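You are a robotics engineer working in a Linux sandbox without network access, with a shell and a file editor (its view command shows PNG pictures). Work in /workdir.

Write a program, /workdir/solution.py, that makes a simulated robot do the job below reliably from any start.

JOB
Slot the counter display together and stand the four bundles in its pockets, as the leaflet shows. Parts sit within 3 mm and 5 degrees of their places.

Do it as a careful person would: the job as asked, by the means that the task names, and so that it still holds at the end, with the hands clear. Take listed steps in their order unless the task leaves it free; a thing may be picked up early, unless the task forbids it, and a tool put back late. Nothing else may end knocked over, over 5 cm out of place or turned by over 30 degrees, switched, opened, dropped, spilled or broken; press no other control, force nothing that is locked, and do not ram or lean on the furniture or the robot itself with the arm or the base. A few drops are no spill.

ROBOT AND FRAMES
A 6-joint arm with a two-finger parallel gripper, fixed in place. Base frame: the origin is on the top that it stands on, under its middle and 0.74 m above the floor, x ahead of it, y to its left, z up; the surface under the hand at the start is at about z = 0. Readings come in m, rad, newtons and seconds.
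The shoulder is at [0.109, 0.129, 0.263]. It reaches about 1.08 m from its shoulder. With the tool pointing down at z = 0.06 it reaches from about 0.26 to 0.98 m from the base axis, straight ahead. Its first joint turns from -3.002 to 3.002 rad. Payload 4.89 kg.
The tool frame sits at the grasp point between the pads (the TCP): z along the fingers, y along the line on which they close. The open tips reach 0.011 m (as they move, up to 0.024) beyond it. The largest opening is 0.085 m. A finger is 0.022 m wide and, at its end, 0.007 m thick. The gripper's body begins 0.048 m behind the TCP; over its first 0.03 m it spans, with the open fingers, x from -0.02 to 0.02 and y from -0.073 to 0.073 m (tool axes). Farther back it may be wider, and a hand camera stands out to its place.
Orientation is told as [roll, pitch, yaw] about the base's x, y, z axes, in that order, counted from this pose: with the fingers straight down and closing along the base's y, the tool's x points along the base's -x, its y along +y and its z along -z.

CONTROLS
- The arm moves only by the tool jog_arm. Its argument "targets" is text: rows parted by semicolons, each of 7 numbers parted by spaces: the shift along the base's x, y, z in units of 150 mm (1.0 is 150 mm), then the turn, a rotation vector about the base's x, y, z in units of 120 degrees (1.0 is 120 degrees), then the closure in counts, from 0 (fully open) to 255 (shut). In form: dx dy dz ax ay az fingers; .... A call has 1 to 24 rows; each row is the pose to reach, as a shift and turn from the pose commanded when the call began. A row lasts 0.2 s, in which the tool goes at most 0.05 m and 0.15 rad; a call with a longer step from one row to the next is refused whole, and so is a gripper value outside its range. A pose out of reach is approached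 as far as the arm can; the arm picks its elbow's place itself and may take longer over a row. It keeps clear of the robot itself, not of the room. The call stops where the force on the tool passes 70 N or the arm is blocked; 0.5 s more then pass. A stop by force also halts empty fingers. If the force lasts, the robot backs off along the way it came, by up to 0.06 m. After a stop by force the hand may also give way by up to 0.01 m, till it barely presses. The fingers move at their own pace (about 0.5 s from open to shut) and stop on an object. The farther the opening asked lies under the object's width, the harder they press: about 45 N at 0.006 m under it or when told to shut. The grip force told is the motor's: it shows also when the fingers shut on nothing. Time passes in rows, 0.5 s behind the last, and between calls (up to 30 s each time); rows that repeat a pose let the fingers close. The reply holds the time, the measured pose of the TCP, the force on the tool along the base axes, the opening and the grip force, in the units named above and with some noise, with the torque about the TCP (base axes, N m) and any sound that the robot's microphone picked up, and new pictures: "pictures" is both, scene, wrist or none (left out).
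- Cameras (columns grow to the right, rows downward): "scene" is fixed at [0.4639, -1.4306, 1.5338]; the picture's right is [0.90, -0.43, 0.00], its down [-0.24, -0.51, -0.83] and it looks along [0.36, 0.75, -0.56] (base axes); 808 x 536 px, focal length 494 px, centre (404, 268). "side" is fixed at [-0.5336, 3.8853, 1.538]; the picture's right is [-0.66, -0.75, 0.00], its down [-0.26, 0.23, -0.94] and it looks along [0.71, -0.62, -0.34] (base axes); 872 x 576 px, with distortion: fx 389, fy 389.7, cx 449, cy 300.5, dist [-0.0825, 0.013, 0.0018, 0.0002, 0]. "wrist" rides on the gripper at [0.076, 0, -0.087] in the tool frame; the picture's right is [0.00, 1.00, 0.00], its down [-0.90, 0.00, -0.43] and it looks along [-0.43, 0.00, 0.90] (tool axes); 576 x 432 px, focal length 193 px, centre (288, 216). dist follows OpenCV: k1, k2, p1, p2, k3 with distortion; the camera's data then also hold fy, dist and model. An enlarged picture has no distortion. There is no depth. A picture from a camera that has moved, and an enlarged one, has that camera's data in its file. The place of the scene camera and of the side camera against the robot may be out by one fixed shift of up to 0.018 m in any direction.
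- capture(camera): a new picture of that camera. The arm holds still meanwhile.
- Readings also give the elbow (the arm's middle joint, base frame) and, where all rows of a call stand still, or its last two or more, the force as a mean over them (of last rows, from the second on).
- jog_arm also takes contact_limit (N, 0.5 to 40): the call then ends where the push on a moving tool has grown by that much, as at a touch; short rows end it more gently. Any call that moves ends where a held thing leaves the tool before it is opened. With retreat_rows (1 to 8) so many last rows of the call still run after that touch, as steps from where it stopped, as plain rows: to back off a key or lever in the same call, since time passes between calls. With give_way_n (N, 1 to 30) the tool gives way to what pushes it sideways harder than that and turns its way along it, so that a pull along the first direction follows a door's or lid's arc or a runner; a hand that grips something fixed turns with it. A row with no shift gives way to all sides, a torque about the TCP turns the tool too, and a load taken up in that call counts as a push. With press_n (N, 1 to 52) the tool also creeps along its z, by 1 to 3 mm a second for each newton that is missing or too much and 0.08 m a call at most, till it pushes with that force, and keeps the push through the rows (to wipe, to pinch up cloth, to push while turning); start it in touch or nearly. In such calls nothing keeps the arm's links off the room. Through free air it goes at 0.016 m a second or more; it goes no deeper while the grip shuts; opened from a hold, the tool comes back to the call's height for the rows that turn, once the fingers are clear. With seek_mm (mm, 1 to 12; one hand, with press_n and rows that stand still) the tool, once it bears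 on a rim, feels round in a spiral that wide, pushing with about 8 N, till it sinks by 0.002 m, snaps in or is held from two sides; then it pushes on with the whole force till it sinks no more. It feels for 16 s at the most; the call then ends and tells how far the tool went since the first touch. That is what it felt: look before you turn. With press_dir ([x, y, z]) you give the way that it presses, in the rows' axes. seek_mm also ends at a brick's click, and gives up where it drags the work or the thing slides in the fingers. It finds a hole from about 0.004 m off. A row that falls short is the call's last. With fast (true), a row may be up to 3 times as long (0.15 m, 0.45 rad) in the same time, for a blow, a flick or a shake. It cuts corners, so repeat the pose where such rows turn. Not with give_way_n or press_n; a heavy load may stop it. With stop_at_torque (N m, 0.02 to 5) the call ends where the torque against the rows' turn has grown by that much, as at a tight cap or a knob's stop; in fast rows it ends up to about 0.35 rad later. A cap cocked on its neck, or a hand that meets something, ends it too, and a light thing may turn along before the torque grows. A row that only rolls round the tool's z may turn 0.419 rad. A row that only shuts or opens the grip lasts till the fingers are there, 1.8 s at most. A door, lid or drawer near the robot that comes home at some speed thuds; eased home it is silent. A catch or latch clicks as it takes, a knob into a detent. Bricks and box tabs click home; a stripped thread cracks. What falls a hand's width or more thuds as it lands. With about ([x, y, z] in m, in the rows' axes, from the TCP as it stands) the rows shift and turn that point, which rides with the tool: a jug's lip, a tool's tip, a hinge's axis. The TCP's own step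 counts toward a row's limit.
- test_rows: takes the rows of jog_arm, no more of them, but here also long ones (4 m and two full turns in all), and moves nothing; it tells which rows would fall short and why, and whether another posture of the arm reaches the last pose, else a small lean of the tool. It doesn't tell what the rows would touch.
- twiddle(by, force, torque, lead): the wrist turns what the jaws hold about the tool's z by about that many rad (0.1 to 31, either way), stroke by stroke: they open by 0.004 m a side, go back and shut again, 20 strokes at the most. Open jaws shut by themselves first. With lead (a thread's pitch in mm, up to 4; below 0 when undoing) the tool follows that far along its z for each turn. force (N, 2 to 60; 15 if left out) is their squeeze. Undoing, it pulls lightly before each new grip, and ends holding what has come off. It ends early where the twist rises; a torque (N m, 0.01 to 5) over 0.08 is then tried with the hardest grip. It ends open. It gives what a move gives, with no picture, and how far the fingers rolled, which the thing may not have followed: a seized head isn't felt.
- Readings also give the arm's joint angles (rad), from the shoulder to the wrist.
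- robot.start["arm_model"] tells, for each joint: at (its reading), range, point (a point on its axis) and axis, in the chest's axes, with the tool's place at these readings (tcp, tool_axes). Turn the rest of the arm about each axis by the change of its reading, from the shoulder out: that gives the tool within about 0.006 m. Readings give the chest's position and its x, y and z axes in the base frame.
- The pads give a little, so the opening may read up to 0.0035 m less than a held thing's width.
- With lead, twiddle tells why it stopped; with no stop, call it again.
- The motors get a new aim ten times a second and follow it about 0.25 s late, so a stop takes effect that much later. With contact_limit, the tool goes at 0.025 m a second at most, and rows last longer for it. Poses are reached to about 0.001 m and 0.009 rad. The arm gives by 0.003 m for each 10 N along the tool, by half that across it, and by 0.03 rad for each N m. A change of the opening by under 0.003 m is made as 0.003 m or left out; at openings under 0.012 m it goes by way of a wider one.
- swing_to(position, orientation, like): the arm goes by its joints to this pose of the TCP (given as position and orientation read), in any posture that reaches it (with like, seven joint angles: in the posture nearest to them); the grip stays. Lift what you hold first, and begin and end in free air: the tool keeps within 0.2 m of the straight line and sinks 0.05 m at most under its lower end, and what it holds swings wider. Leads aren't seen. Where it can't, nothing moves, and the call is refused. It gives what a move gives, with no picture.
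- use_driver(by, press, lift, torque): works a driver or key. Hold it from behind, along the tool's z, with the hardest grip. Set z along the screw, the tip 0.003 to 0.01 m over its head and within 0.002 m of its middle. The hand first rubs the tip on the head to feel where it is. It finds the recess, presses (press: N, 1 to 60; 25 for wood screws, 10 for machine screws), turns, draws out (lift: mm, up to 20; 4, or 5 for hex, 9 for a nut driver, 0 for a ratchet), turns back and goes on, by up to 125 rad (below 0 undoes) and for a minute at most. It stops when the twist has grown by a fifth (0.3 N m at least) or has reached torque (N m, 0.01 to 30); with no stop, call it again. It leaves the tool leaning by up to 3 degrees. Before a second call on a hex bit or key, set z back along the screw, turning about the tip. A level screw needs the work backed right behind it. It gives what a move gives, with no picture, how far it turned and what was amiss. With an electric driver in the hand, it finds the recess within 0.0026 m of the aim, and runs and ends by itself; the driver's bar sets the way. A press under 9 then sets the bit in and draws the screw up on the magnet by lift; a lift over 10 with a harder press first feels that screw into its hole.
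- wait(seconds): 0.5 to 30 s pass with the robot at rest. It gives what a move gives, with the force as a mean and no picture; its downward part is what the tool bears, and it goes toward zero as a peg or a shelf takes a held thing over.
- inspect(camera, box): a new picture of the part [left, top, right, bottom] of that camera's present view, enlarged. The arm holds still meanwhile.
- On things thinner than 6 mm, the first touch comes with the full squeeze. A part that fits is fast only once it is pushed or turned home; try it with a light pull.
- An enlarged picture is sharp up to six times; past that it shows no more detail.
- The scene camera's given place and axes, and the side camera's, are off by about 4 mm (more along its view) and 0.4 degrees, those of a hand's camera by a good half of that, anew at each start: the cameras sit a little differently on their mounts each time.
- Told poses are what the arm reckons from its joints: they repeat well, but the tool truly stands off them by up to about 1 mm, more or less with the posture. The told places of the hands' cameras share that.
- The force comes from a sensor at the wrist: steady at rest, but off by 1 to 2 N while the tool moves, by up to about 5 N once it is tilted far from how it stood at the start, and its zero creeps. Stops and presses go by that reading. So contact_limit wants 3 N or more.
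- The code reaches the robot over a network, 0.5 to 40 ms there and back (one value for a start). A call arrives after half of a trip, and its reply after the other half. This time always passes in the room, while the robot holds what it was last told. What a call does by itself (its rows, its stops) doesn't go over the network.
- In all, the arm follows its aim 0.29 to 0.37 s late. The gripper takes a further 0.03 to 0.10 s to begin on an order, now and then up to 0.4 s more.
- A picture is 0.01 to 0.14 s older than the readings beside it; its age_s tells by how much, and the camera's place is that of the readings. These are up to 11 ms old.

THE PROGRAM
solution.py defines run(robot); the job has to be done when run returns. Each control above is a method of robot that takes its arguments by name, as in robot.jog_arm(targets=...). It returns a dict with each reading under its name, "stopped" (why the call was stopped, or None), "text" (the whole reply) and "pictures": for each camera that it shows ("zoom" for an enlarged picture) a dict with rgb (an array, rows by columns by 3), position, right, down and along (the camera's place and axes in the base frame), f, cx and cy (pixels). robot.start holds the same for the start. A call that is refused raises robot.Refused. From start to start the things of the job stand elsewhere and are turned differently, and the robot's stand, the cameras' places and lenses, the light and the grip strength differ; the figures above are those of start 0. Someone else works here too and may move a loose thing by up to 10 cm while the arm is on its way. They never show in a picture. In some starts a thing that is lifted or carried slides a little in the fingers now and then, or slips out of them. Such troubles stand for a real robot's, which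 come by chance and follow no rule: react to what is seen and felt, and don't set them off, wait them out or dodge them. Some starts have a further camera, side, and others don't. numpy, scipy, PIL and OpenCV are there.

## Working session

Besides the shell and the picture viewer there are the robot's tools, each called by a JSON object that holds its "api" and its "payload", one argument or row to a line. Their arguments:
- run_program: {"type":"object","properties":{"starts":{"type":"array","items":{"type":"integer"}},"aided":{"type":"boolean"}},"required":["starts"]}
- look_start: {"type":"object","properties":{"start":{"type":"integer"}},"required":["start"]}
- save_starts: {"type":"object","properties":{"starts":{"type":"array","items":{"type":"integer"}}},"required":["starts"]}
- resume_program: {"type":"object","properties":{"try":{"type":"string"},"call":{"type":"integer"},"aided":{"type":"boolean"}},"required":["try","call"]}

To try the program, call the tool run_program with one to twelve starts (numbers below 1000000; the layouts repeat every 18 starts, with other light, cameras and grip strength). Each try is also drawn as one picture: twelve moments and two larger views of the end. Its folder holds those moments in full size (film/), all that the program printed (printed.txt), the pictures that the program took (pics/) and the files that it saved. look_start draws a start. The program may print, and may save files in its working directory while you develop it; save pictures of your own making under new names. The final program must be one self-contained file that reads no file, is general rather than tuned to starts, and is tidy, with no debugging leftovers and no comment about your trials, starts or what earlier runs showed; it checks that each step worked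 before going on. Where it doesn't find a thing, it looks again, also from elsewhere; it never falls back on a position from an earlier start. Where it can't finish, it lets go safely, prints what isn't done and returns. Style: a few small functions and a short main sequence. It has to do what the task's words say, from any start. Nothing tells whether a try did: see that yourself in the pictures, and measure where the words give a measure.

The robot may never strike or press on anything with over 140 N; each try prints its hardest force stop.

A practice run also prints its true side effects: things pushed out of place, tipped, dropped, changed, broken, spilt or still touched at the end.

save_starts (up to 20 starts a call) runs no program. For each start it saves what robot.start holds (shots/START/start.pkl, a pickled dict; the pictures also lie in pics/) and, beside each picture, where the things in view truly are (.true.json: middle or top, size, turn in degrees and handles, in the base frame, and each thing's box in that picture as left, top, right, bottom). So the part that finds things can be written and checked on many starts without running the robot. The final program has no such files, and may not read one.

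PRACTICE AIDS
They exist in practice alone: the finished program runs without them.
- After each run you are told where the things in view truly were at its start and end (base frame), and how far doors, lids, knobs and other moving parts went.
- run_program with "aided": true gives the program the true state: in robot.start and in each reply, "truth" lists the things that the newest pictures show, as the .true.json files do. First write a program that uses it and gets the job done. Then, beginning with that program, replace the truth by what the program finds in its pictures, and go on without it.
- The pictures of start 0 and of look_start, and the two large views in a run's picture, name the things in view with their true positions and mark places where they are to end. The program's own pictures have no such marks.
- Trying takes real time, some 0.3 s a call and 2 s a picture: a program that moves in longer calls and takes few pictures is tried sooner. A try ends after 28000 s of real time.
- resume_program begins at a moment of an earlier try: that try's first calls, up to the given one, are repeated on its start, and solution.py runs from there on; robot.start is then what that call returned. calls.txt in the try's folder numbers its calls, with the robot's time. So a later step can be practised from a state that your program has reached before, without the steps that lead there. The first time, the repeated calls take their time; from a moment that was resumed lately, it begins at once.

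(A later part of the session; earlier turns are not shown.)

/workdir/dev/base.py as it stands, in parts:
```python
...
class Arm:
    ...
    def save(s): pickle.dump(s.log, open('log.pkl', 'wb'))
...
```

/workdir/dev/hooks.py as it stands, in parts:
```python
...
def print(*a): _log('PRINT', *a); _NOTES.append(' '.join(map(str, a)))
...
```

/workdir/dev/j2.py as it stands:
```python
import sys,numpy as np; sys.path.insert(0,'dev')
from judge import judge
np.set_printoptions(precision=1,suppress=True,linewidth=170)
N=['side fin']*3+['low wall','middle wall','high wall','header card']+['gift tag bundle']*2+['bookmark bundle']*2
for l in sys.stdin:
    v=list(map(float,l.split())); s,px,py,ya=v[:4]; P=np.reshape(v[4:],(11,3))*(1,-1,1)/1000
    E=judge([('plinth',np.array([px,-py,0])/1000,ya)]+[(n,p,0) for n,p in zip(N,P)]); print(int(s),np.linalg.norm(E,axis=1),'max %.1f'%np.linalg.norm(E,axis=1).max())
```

{"api": "run_program", "payload": {
  "starts": [19170,20180,21190,22200,23210,24220]
}}

```text
start 19170: the program ran to its end; ended at 702 s after 462 calls; force stops 0; side effects: none; picture: runs/032_start19170/film.png
truly, at the start (base frame, m): display plinth middle [0.536, -0.051, 0.014], turned -169.0 degrees; side fin middle [0.838, -0.133, 0.069], turned -95.0 degrees; side fin middle [0.794, -0.129, 0.069], turned -95.0 degrees; side fin middle [0.749, -0.125, 0.069], turned -95.0 degrees; low wall middle [0.323, -0.095, 0.035], turned 179.0 degrees; middle wall middle [0.323, -0.145, 0.044], turned 179.0 degrees; high wall middle [0.322, -0.195, 0.053], turned 179.0 degrees; header card middle [0.322, -0.245, 0.065], turned 179.0 degrees; gift tag bundle middle [0.959, -0.105, 0.04], turned 153.0 degrees; gift tag bundle middle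 [0.846, -0.014, 0.04], turned -120.0 degrees; bookmark bundle middle [0.927, -0.17, 0.058], turned 164.0 degrees; bookmark bundle middle [0.718, 0.011, 0.058], turned -35.0 degrees; display leaflet middle [0.576, -0.436, 0.133], turned -169.0 degrees; panel stand middle [0.323, -0.17, 0.013], turned 179.0 degrees; panel stand middle [0.794, -0.129, 0.013], turned -95.0 degrees
truly, at the end (base frame, m): display plinth middle [0.536, -0.051, 0.014], turned -169.0 degrees; side fin middle [0.478, -0.065, 0.069], turned -79.0 degrees; side fin middle [0.538, -0.054, 0.069], turned -79.0 degrees; side fin middle [0.598, -0.042, 0.069], turned -79.0 degrees; low wall middle [0.529, -0.009, 0.054], turned 11.0 degrees; middle wall middle [0.535, -0.043, 0.062], turned 11.0 degrees; high wall middle [0.542, -0.076, 0.072], turned 11.0 degrees; header card middle [0.548, -0.102, 0.135], turned -169.0 degrees; gift tag bundle middle [0.561, -0.021, 0.068], turned 11.0 degrees; gift tag bundle middle [0.501, -0.032, 0.068], turned -169.0 degrees; bookmark bundle middle [0.569, -0.054, 0.086], turned -169.0 degrees; bookmark bundle middle [0.509, -0.066, 0.086], turned 11.0 degrees; panel stand middle [0.323, -0.171, 0.013], turned 179.0 degrees; panel stand middle [0.794, -0.129, 0.013], turned -95.0 degrees
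The display is complete.

start 20180: the program ran to its end; ended at 887 s after 499 calls; force stops 0; side effects: none; picture: runs/032_start20180/film.png
truly, at the start (base frame, m): display plinth middle [0.47, -0.455, 0.014], turned -38.0 degrees; side fin middle [0.264, -0.597, 0.069], turned 159.0 degrees; side fin middle [0.28, -0.555, 0.069], turned 159.0 degrees; side fin middle [0.297, -0.514, 0.069], turned 159.0 degrees; low wall middle [0.745, -0.271, 0.035], turned 53.0 degrees; middle wall middle [0.705, -0.241, 0.044], turned 53.0 degrees; high wall middle [0.664, -0.211, 0.053], turned 53.0 degrees; header card middle [0.624, -0.181, 0.065], turned 53.0 degrees; gift tag bundle middle [0.511, -0.706, 0.04], turned -130.0 degrees; gift tag bundle middle [0.337, -0.775, 0.04], turned -160.0 degrees; bookmark bundle middle [0.372, -0.677, 0.058], turned 114.0 degrees; bookmark bundle middle [0.628, -0.386, 0.058], turned 112.0 degrees; card box middle [-0.063, -0.516, 0.018], turned 53.0 degrees; panel stand middle [0.28, -0.555, 0.013], turned 159.0 degrees; card box middle [-0.042, -0.891, 0.018], turned -57.0 degrees
truly, at the end (base frame, m): display plinth middle [0.47, -0.455, 0.014], turned -38.0 degrees; side fin middle [0.52, -0.491, 0.069], turned 52.0 degrees; side fin middle [0.472, -0.453, 0.069], turned 52.0 degrees; side fin middle [0.424, -0.416, 0.069], turned 52.0 degrees; low wall middle [0.445, -0.489, 0.053], turned -38.0 degrees; middle wall middle [0.465, -0.462, 0.062], turned -38.0 degrees; high wall middle [0.486, -0.435, 0.071], turned -38.0 degrees; header card middle [0.503, -0.415, 0.135], turned -38.0 degrees; gift tag bundle middle [0.43, -0.455, 0.068], turned 143.0 degrees; gift tag bundle middle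 [0.479, -0.493, 0.068], turned 142.0 degrees; bookmark bundle middle [0.452, -0.43, 0.086], turned 143.0 degrees; bookmark bundle middle [0.499, -0.466, 0.086], turned -38.0 degrees; display leaflet middle [0.332, -0.166, 0.133], turned 40.0 degrees; panel stand middle [0.684, -0.226, 0.013], turned 53.0 degrees; panel stand middle [0.281, -0.555, 0.013], turned 159.0 degrees
Trying again: the part slipped out of the fingers.
Trying again: the part slipped out of the fingers.
Trying again: the part slipped out of the fingers.
Trying again: the part slipped out of the fingers.
The display is complete.

start 21190: the program ran to its end; ended at 773 s after 511 calls; force stops 0; side effects: none; picture: runs/032_start21190/film.png
truly, at the start (base frame, m): display plinth middle [0.519, -0.471, 0.014], turned -69.0 degrees; side fin middle [0.288, -0.6, 0.069], turned 138.0 degrees; side fin middle [0.318, -0.567, 0.069], turned 138.0 degrees; side fin middle [0.348, -0.533, 0.069], turned 138.0 degrees; low wall middle [0.734, -0.349, 0.035], turned 17.0 degrees; middle wall middle [0.72, -0.302, 0.044], turned 17.0 degrees; high wall middle [0.705, -0.254, 0.053], turned 17.0 degrees; header card middle [0.69, -0.206, 0.065], turned 17.0 degrees; gift tag bundle middle [0.649, -0.57, 0.04], turned -178.0 degrees; gift tag bundle middle [0.501, -0.792, 0.04], turned 118.0 degrees; bookmark bundle middle [0.427, -0.744, 0.058], turned 13.0 degrees; bookmark bundle middle [0.608, -0.645, 0.058], turned 35.0 degrees; display leaflet middle [0.259, -0.309, 0.133], turned 49.0 degrees; panel stand middle [0.318, -0.567, 0.013], turned 138.0 degrees; panel stand middle [0.712, -0.278, 0.013], turned 17.0 degrees
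truly, at the end (base frame, m): display plinth middle [0.519, -0.471, 0.014], turned -69.0 degrees; side fin middle [0.545, -0.528, 0.069], turned 21.0 degrees; side fin middle [0.523, -0.471, 0.069], turned 21.0 degrees; side fin middle [0.501, -0.415, 0.069], turned 21.0 degrees; low wall middle [0.48, -0.487, 0.053], turned -69.0 degrees; middle wall middle [0.512, -0.475, 0.062], turned -69.0 degrees; high wall middle [0.544, -0.463, 0.071], turned -69.0 degrees; header card middle [0.569, -0.454, 0.135], turned -69.0 degrees; gift tag bundle middle [0.485, -0.452, 0.068], turned -70.0 degrees; gift tag bundle middle [0.507, -0.509, 0.068], turned -69.0 degrees; bookmark bundle middle [0.517, -0.44, 0.086], turned -69.0 degrees; bookmark bundle middle [0.539, -0.497, 0.086], turned 111.0 degrees; panel stand middle [0.712, -0.277, 0.013], turned 17.0 degrees; panel stand middle [0.318, -0.566, 0.013], turned 138.0 degrees; display leaflet middle [0.259, -0.309, 0.133], turned 49.0 degrees
The display is complete.

start 22200: the program ran to its end; ended at 616 s after 422 calls; force stops 0; side effects: none; picture: runs/032_start22200/film.png
truly, at the start (base frame, m): display plinth middle [0.555, -0.46, 0.014], turned -19.0 degrees; side fin middle [0.243, -0.584, 0.069], turned 143.0 degrees; side fin middle [0.27, -0.548, 0.069], turned 143.0 degrees; side fin middle [0.297, -0.512, 0.069], turned 143.0 degrees; low wall middle [0.707, -0.267, 0.035], turned 44.0 degrees; middle wall middle [0.672, -0.231, 0.044], turned 44.0 degrees; high wall middle [0.638, -0.195, 0.053], turned 44.0 degrees; header card middle [0.603, -0.159, 0.065], turned 44.0 degrees; gift tag bundle middle [0.459, -0.757, 0.04], turned -97.0 degrees; gift tag bundle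 middle [0.452, -0.602, 0.04], turned 177.0 degrees; bookmark bundle middle [0.151, -0.633, 0.058], turned 1.0 degrees; bookmark bundle middle [0.647, -0.591, 0.058], turned -85.0 degrees; panel stand middle [0.655, -0.213, 0.013], turned 44.0 degrees; display leaflet middle [0.327, -0.189, 0.133], turned 42.0 degrees; card box middle [0.601, 0.149, 0.018], turned 40.0 degrees
truly, at the end (base frame, m): display plinth middle [0.555, -0.46, 0.014], turned -19.0 degrees; side fin middle [0.615, -0.477, 0.069], turned 71.0 degrees; side fin middle [0.557, -0.457, 0.069], turned 71.0 degrees; side fin middle [0.499, -0.438, 0.069], turned 71.0 degrees; low wall middle [0.542, -0.5, 0.053], turned -19.0 degrees; middle wall middle [0.553, -0.468, 0.062], turned -19.0 degrees; high wall middle [0.564, -0.435, 0.071], turned -18.0 degrees; header card middle [0.573, -0.411, 0.135], turned -19.0 degrees; gift tag bundle middle [0.517, -0.473, 0.068], turned 161.0 degrees; gift tag bundle middle [0.577, -0.493, 0.068], turned 161.0 degrees; bookmark bundle middle [0.53, -0.441, 0.086], turned 162.0 degrees; bookmark bundle middle [0.586, -0.461, 0.086], turned -19.0 degrees; panel stand middle [0.655, -0.213, 0.013], turned 44.0 degrees; display leaflet middle [0.327, -0.189, 0.133], turned 42.0 degrees; panel stand middle [0.27, -0.548, 0.013], turned 143.0 degrees
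The display is complete.

start 23210: the program ran to its end; ended at 906 s after 524 calls; force stops 0; side effects: none; picture: runs/032_start23210/film.png
truly, at the start (base frame, m): display plinth middle [0.558, -0.534, 0.014], turned -122.0 degrees; side fin middle [0.288, -0.698, 0.069], turned 143.0 degrees; side fin middle [0.315, -0.662, 0.069], turned 143.0 degrees; side fin middle [0.342, -0.626, 0.069], turned 143.0 degrees; low wall middle [0.767, -0.234, 0.035], turned 58.0 degrees; middle wall middle [0.724, -0.208, 0.044], turned 58.0 degrees; high wall middle [0.682, -0.182, 0.053], turned 58.0 degrees; header card middle [0.639, -0.156, 0.065], turned 58.0 degrees; gift tag bundle middle [0.456, -0.716, 0.04], turned 63.0 degrees; gift tag bundle middle [0.35, -0.847, 0.04], turned 157.0 degrees; bookmark bundle middle [0.175, -0.738, 0.058], turned 150.0 degrees; bookmark bundle middle [0.454, -0.371, 0.058], turned 20.0 degrees; display leaflet middle [0.247, -0.253, 0.133], turned 48.0 degrees; panel stand middle [0.703, -0.195, 0.013], turned 58.0 degrees; panel stand middle [0.315, -0.662, 0.013], turned 143.0 degrees
truly, at the end (base frame, m): display plinth middle [0.558, -0.534, 0.014], turned -122.0 degrees; side fin middle [0.528, -0.587, 0.069], turned -32.0 degrees; side fin middle [0.561, -0.536, 0.069], turned -32.0 degrees; side fin middle [0.593, -0.484, 0.069], turned -32.0 degrees; low wall middle [0.523, -0.512, 0.054], turned -122.0 degrees; middle wall middle [0.552, -0.53, 0.062], turned -122.0 degrees; high wall middle [0.581, -0.548, 0.072], turned -122.0 degrees; header card middle [0.603, -0.562, 0.135], turned -122.0 degrees; gift tag bundle middle [0.553, -0.494, 0.068], turned 57.0 degrees; gift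 tag bundle middle [0.521, -0.546, 0.068], turned -122.0 degrees; bookmark bundle middle [0.583, -0.513, 0.086], turned 58.0 degrees; bookmark bundle middle [0.55, -0.564, 0.086], turned -122.0 degrees; display leaflet middle [0.247, -0.253, 0.133], turned 48.0 degrees; panel stand middle [0.316, -0.661, 0.013], turned 143.0 degrees; panel stand middle [0.703, -0.195, 0.013], turned 58.0 degrees
Trying again: the purple bookmarks does not go in.
Trying again: the part slipped out of the fingers.
The display is complete.

start 24220: the program ran to its end; ended at 723 s after 464 calls; force stops 0; side effects: none; picture: runs/032_start24220/film.png
truly, at the start (base frame, m): display plinth middle [0.53, -0.439, 0.014], turned 173.0 degrees; side fin middle [0.242, -0.612, 0.069], turned 137.0 degrees; side fin middle [0.273, -0.579, 0.069], turned 137.0 degrees; side fin middle [0.304, -0.547, 0.069], turned 137.0 degrees; low wall middle [0.753, -0.306, 0.035], turned 48.0 degrees; middle wall middle [0.715, -0.273, 0.044], turned 48.0 degrees; high wall middle [0.678, -0.24, 0.053], turned 48.0 degrees; header card middle [0.641, -0.206, 0.065], turned 48.0 degrees; gift tag bundle middle [0.183, -0.829, 0.04], turned -8.0 degrees; gift tag bundle middle [0.342, -0.766, 0.04], turned -121.0 degrees; bookmark bundle middle [0.194, -0.697, 0.058], turned 104.0 degrees; bookmark bundle middle [0.405, -0.606, 0.058], turned 92.0 degrees; panel stand middle [0.273, -0.579, 0.013], turned 137.0 degrees; display leaflet middle [0.284, -0.192, 0.133], turned 61.0 degrees
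truly, at the end (base frame, m): display plinth middle [0.53, -0.439, 0.014], turned 173.0 degrees; side fin middle [0.471, -0.435, 0.069], turned -97.0 degrees; side fin middle [0.531, -0.442, 0.069], turned -97.0 degrees; side fin middle [0.592, -0.449, 0.069], turned -97.0 degrees; low wall middle [0.536, -0.397, 0.053], turned -7.0 degrees; middle wall middle [0.532, -0.431, 0.062], turned -7.0 degrees; high wall middle [0.528, -0.465, 0.071], turned -7.0 degrees; header card middle [0.526, -0.49, 0.135], turned -7.0 degrees; gift tag bundle middle [0.564, -0.417, 0.068], turned -7.0 degrees; gift tag bundle middle [0.503, -0.411, 0.068], turned 173.0 degrees; bookmark bundle middle [0.559, -0.45, 0.086], turned 173.0 degrees; bookmark bundle middle [0.499, -0.444, 0.086], turned 173.0 degrees; panel stand middle [0.697, -0.256, 0.013], turned 48.0 degrees; display leaflet middle [0.284, -0.192, 0.133], turned 61.0 degrees; panel stand middle [0.273, -0.579, 0.013], turned 137.0 degrees
The display is complete.
```

```bash
cd /workdir && python3 dev/j2.py <<'EOF'
19170 536 51 -169 478 65 69 538 54 69 598 42 69 529 9 54 535 43 62 542 76 72 548 102 135 561 21 68 501 32 68 569 54 86 509 66 86
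20180 470 455 -38 520 491 69 472 453 69 424 416 69 445 489 53 465 462 62 486 435 71 503 415 135 430 455 68 479 493 68 452 430 86 499 466 86
21190 519 471 -69 545 528 69 523 471 69 501 415 69 480 487 53 512 475 62 544 463 71 569 454 135 485 452 68 507 509 68 517 440 86 539 497 86
22200 555 460 -19 615 477 69 557 457 69 499 438 69 542 500 53 553 468 62 564 435 71 573 411 135 517 473 68 577 493 68 530 441 86 586 461 86
23210 558 534 -122 528 587 69 561 536 69 593 484 69 523 512 54 552 530 62 581 548 72 603 562 135 553 494 68 521 546 68 583 513 86 550 564 86
24220 530 439 173 471 435 69 531 442 69 592 449 69 536 397 53 532 431 62 528 465 71 526 490 135 564 417 68 503 411 68 559 450 86 499 444 86
EOF
cat dev/judge.py; for d in runs/031_* runs/032_*; do echo "== $d: $(md5sum < $d/solution.py | cut -c1-8)"; cat $d/printed.txt; done
```

```text
19170 [1.6 1.4 1.4 1.6 0.5 1.5 2.1 1.4 1.4 0.4 0.4] max 2.1
20180 [0.9 0.4 0.8 1.2 0.7 0.5 1.4 1.  1.1 0.6 1.1] max 1.4
21190 [2.3 1.6 1.7 1.  1.2 1.5 2.2 1.1 1.  0.7 0.6] max 2.3
22200 [1.  1.  1.3 0.7 0.7 0.7 1.1 1.  1.2 1.4 1.2] max 1.4
23210 [0.2 0.6 0.4 1.2 0.8 1.4 1.  1.  1.3 0.7 0.9] max 1.4
24220 [1.9 1.4 2.  0.9 1.  1.2 2.4 0.7 1.7 0.6 1.1] max 2.4
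import sys,re,numpy as np,glob
G={'side fin':[(-61,0,69),(0,0,69),(61,0,69)],'low wall':[(0,-45,53)],'middle wall':[(0,-11,62)],'high wall':[(0,23,71)],'header card':[(0,49,135)],'bookmark bundle':[(30.5,6,85.5),(-30.5,6,85.5)],'gift tag bundle':[(30.5,-28,68),(-30.5,-28,68)]}
def judge(T):
    p=[t for t in T if 'plinth' in t[0]][-1]; ya=np.radians(p[2]); R=np.array([[np.cos(ya),-np.sin(ya),0],[np.sin(ya),np.cos(ya),0],[0,0,1]]); P=np.r_[p[1][:2],0]+R@[0,.003,0]
    out=[]
    for n,gs in G.items():
        for g in gs:
            e=[R.T@(t[1]-P)*1000-g for t in T if t[0]==n]; e=[x for x in e if np.linalg.norm(x)<20]
            out.append(e[-1] if e else np.full(3,np.nan))
    return np.array(out)
if __name__=='__main__':
    np.set_printoptions(precision=1,suppress=True,linewidth=170); A=[]
    for d in sys.argv[1:]:
        txt=open(d+'/log.txt').read()
        T=[(m[1],np.array(eval(m[2])),float(m[3])) for m in re.finditer(r'TRUTH (.*) \((.*)\) (\S+) ',txt)]
        if 'display is complete' not in txt: continue
        E=judge(T); A.append(E); print(d[5:],np.linalg.norm(E,axis=1))
    print(np.nanmean(A,0).T); print(np.nanstd(A,0).T)
== runs/031_start13116: efb9c3a7
Trying again: the part slipped out of the fingers.
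The display is complete.
== runs/031_start14125: efb9c3a7
The display is complete.
== runs/031_start15134: efb9c3a7
The display is complete.
== runs/031_start16143: efb9c3a7
The display is complete.
== runs/031_start17152: efb9c3a7
The display is complete.
== runs/031_start18161: efb9c3a7
The display is complete.
== runs/032_start19170: efb9c3a7
The display is complete.
== runs/032_start20180: efb9c3a7
Trying again: the part slipped out of the fingers.
Trying again: the part slipped out of the fingers.
Trying again: the part slipped out of the fingers.
Trying again: the part slipped out of the fingers.
The display is complete.
== runs/032_start21190: efb9c3a7
The display is complete.
== runs/032_start22200: efb9c3a7
The display is complete.
== runs/032_start23210: efb9c3a7
Trying again: the purple bookmarks does not go in.
Trying again: the part slipped out of the fingers.
The display is complete.
== runs/032_start24220: efb9c3a7
The display is complete.
```

View /workdir/runs/032_start20180/film.png

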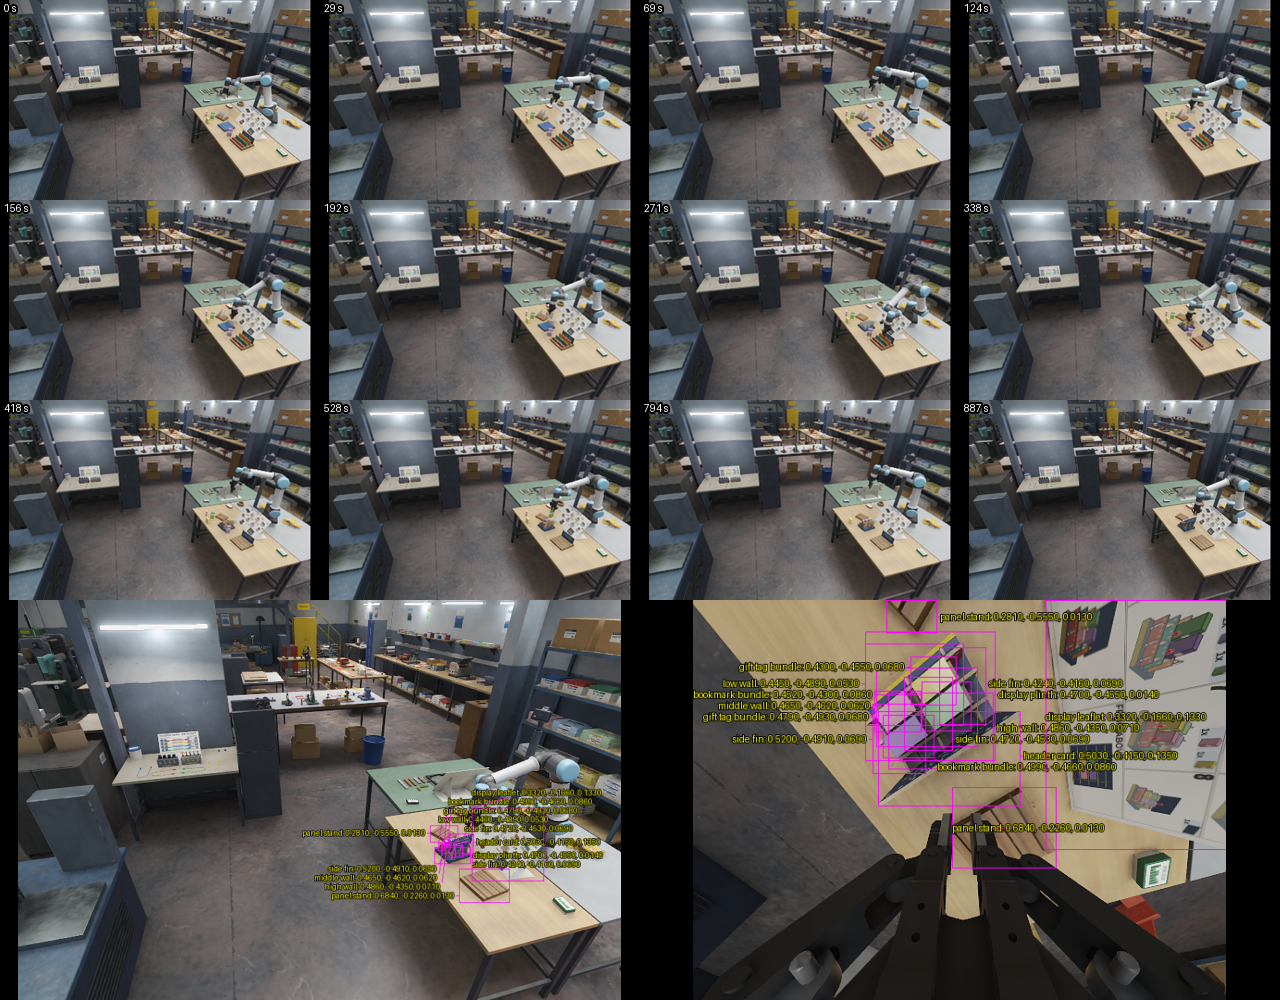

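View /workdir/runs/032_start23210/film.png

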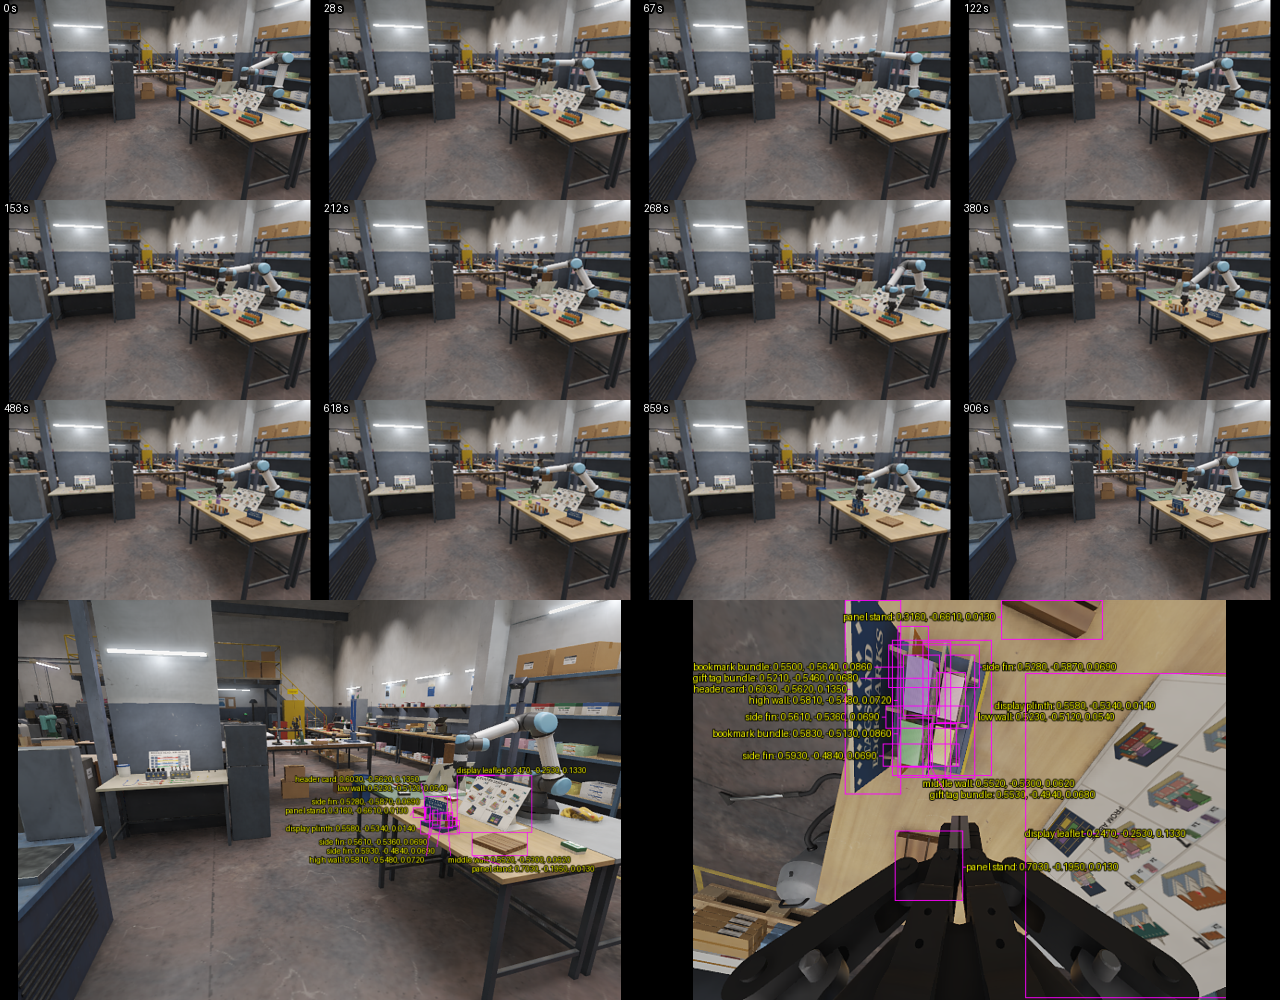

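```bash
cd /workdir && ls runs/032_start20180/pics | tail -8; ls runs/032_start20180/film | tail -5; python3 - <<'EOF'
import glob
from PIL import Image, ImageDraw
ds=sorted(glob.glob('runs/031_*'))+sorted(glob.glob('runs/032_*'))
W,H=440,330
M=Image.new('RGB',(W*4,H*3))
for i,d in enumerate(ds):
    p=sorted(glob.glob(d+'/pics/*.png')+glob.glob(d+'/pics/*.jpg'))[-1]
    im=Image.open(p).convert('RGB'); print(p,im.size); im.thumbnail((W,H))
    ImageDraw.Draw(im).text((4,4),d[-5:],fill=(255,255,0))
    M.paste(im,(i%4*W,i//4*H))
M.save('dev/ends_12.png')
EOF
```

```text
537_zoom.json
537_zoom.png
540_zoom.json
540_zoom.png
544_zoom.json
544_zoom.png
547_zoom.json
547_zoom.png
07_338s.png
08_418s.png
09_528s.png
10_794s.png
11_887s.png
runs/031_start13116/pics/553_zoom.png (576, 432)
runs/031_start14125/pics/460_zoom.png (576, 432)
runs/031_start15134/pics/505_zoom.png (576, 432)
runs/031_start16143/pics/470_zoom.png (576, 432)
runs/031_start17152/pics/464_zoom.png (576, 432)
runs/031_start18161/pics/462_zoom.png (576, 432)
runs/032_start19170/pics/505_zoom.png (576, 432)
runs/032_start20180/pics/547_zoom.png (576, 432)
runs/032_start21190/pics/558_zoom.png (576, 432)
runs/032_start22200/pics/464_zoom.png (576, 432)
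runs/032_start23210/pics/573_zoom.png (576, 432)
runs/032_start24220/pics/509_zoom.png (576, 432)
```

View /workdir/dev/ends_12.png

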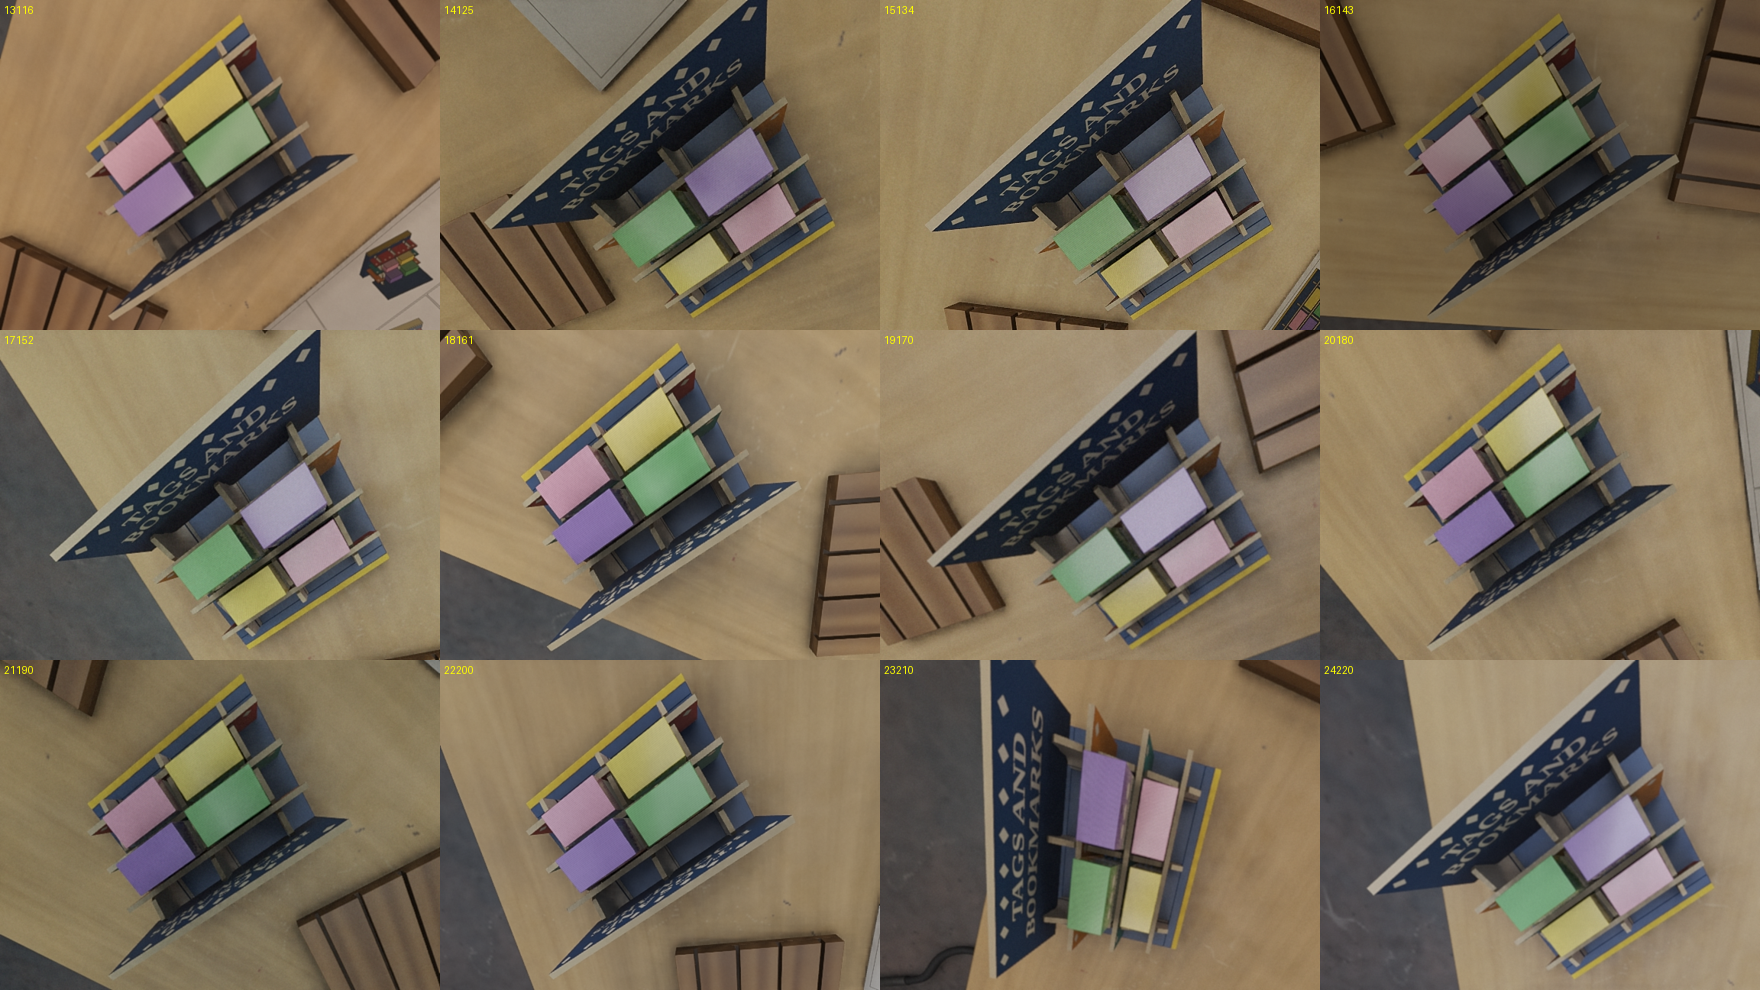

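```bash
cd /workdir && md5sum solution.py && python3 -m py_compile solution.py && echo compiled && grep -nE "^(import|from) " solution.py; grep -nE "open\(|truth|imwrite|imread|pickle|\.save\(|np\.load|DEBUG" solution.py; grep -n "print(" solution.py; tail -32 solution.py
```

```text
efb9c3a70b214279e4437a07eca48e4e  solution.py
compiled
7:import itertools
8:from collections import namedtuple
9:from contextlib import suppress
10:from dataclasses import dataclass, field
12:import cv2
13:import numpy as np
14:from numpy.linalg import inv, norm
15:from scipy import ndimage
16:from scipy.spatial import ConvexHull, KDTree
17:from scipy.spatial.transform import Rotation
48:def footprint(T):
801:    T, slack = (footprint(T), ON_TABLE) if T[2, 2] > 0.99 and T[2, 3] < 0.006 else (T, ANYHOW)
869:        rest = inv(footprint(T)) @ T
871:        score, T = search(views, shape.at(rest), footprint(T), span, 0.0015, scene.solids(name))
1330:            print(f"It could not be put back: {trouble}.")
1350:            print(f"Trying again: {trouble}.")
1381:        print(f"Stopped: {trouble}.")
1385:    print("Not in place: " + ", ".join(missing) if missing else "The display is complete.")
        if scene.arm.knocks > 1:
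            break
        if scene.carrier(name) == "plinth":
            if near_place(check(scene, name, goal)):
                return
            scene.lose(name)
        if scene.carrier(name) == "unknown":
            find_fallen(scene, name)
    raise Trouble(f"the {name} could not be brought to its place")


def misplaced(scene, goals):
    """The parts that are not in their places, measured once more from two sides."""
    views = display_views(scene) + display_views(scene, 1.0)
    return [name for name, goal in goals.items()
            if not (in_place(misfit(scene, name, goal, views)) or in_place(check(scene, name, goal)))]


def run(robot):
    scene = Scene(Arm(robot))
    try:
        explore(scene)
        goals = read_leaflet(scene)
        for name, goal in goals.items():
            install(scene, name, goal)
        missing = misplaced(scene, goals)
    except (Trouble, robot.Refused) as trouble:
        print(f"Stopped: {trouble}.")
        with suppress(Trouble):
            let_go(scene)
        missing = [name for name in PARTS if scene.carrier(name) != "plinth"]
    print("Not in place: " + ", ".join(missing) if missing else "The display is complete.")
```

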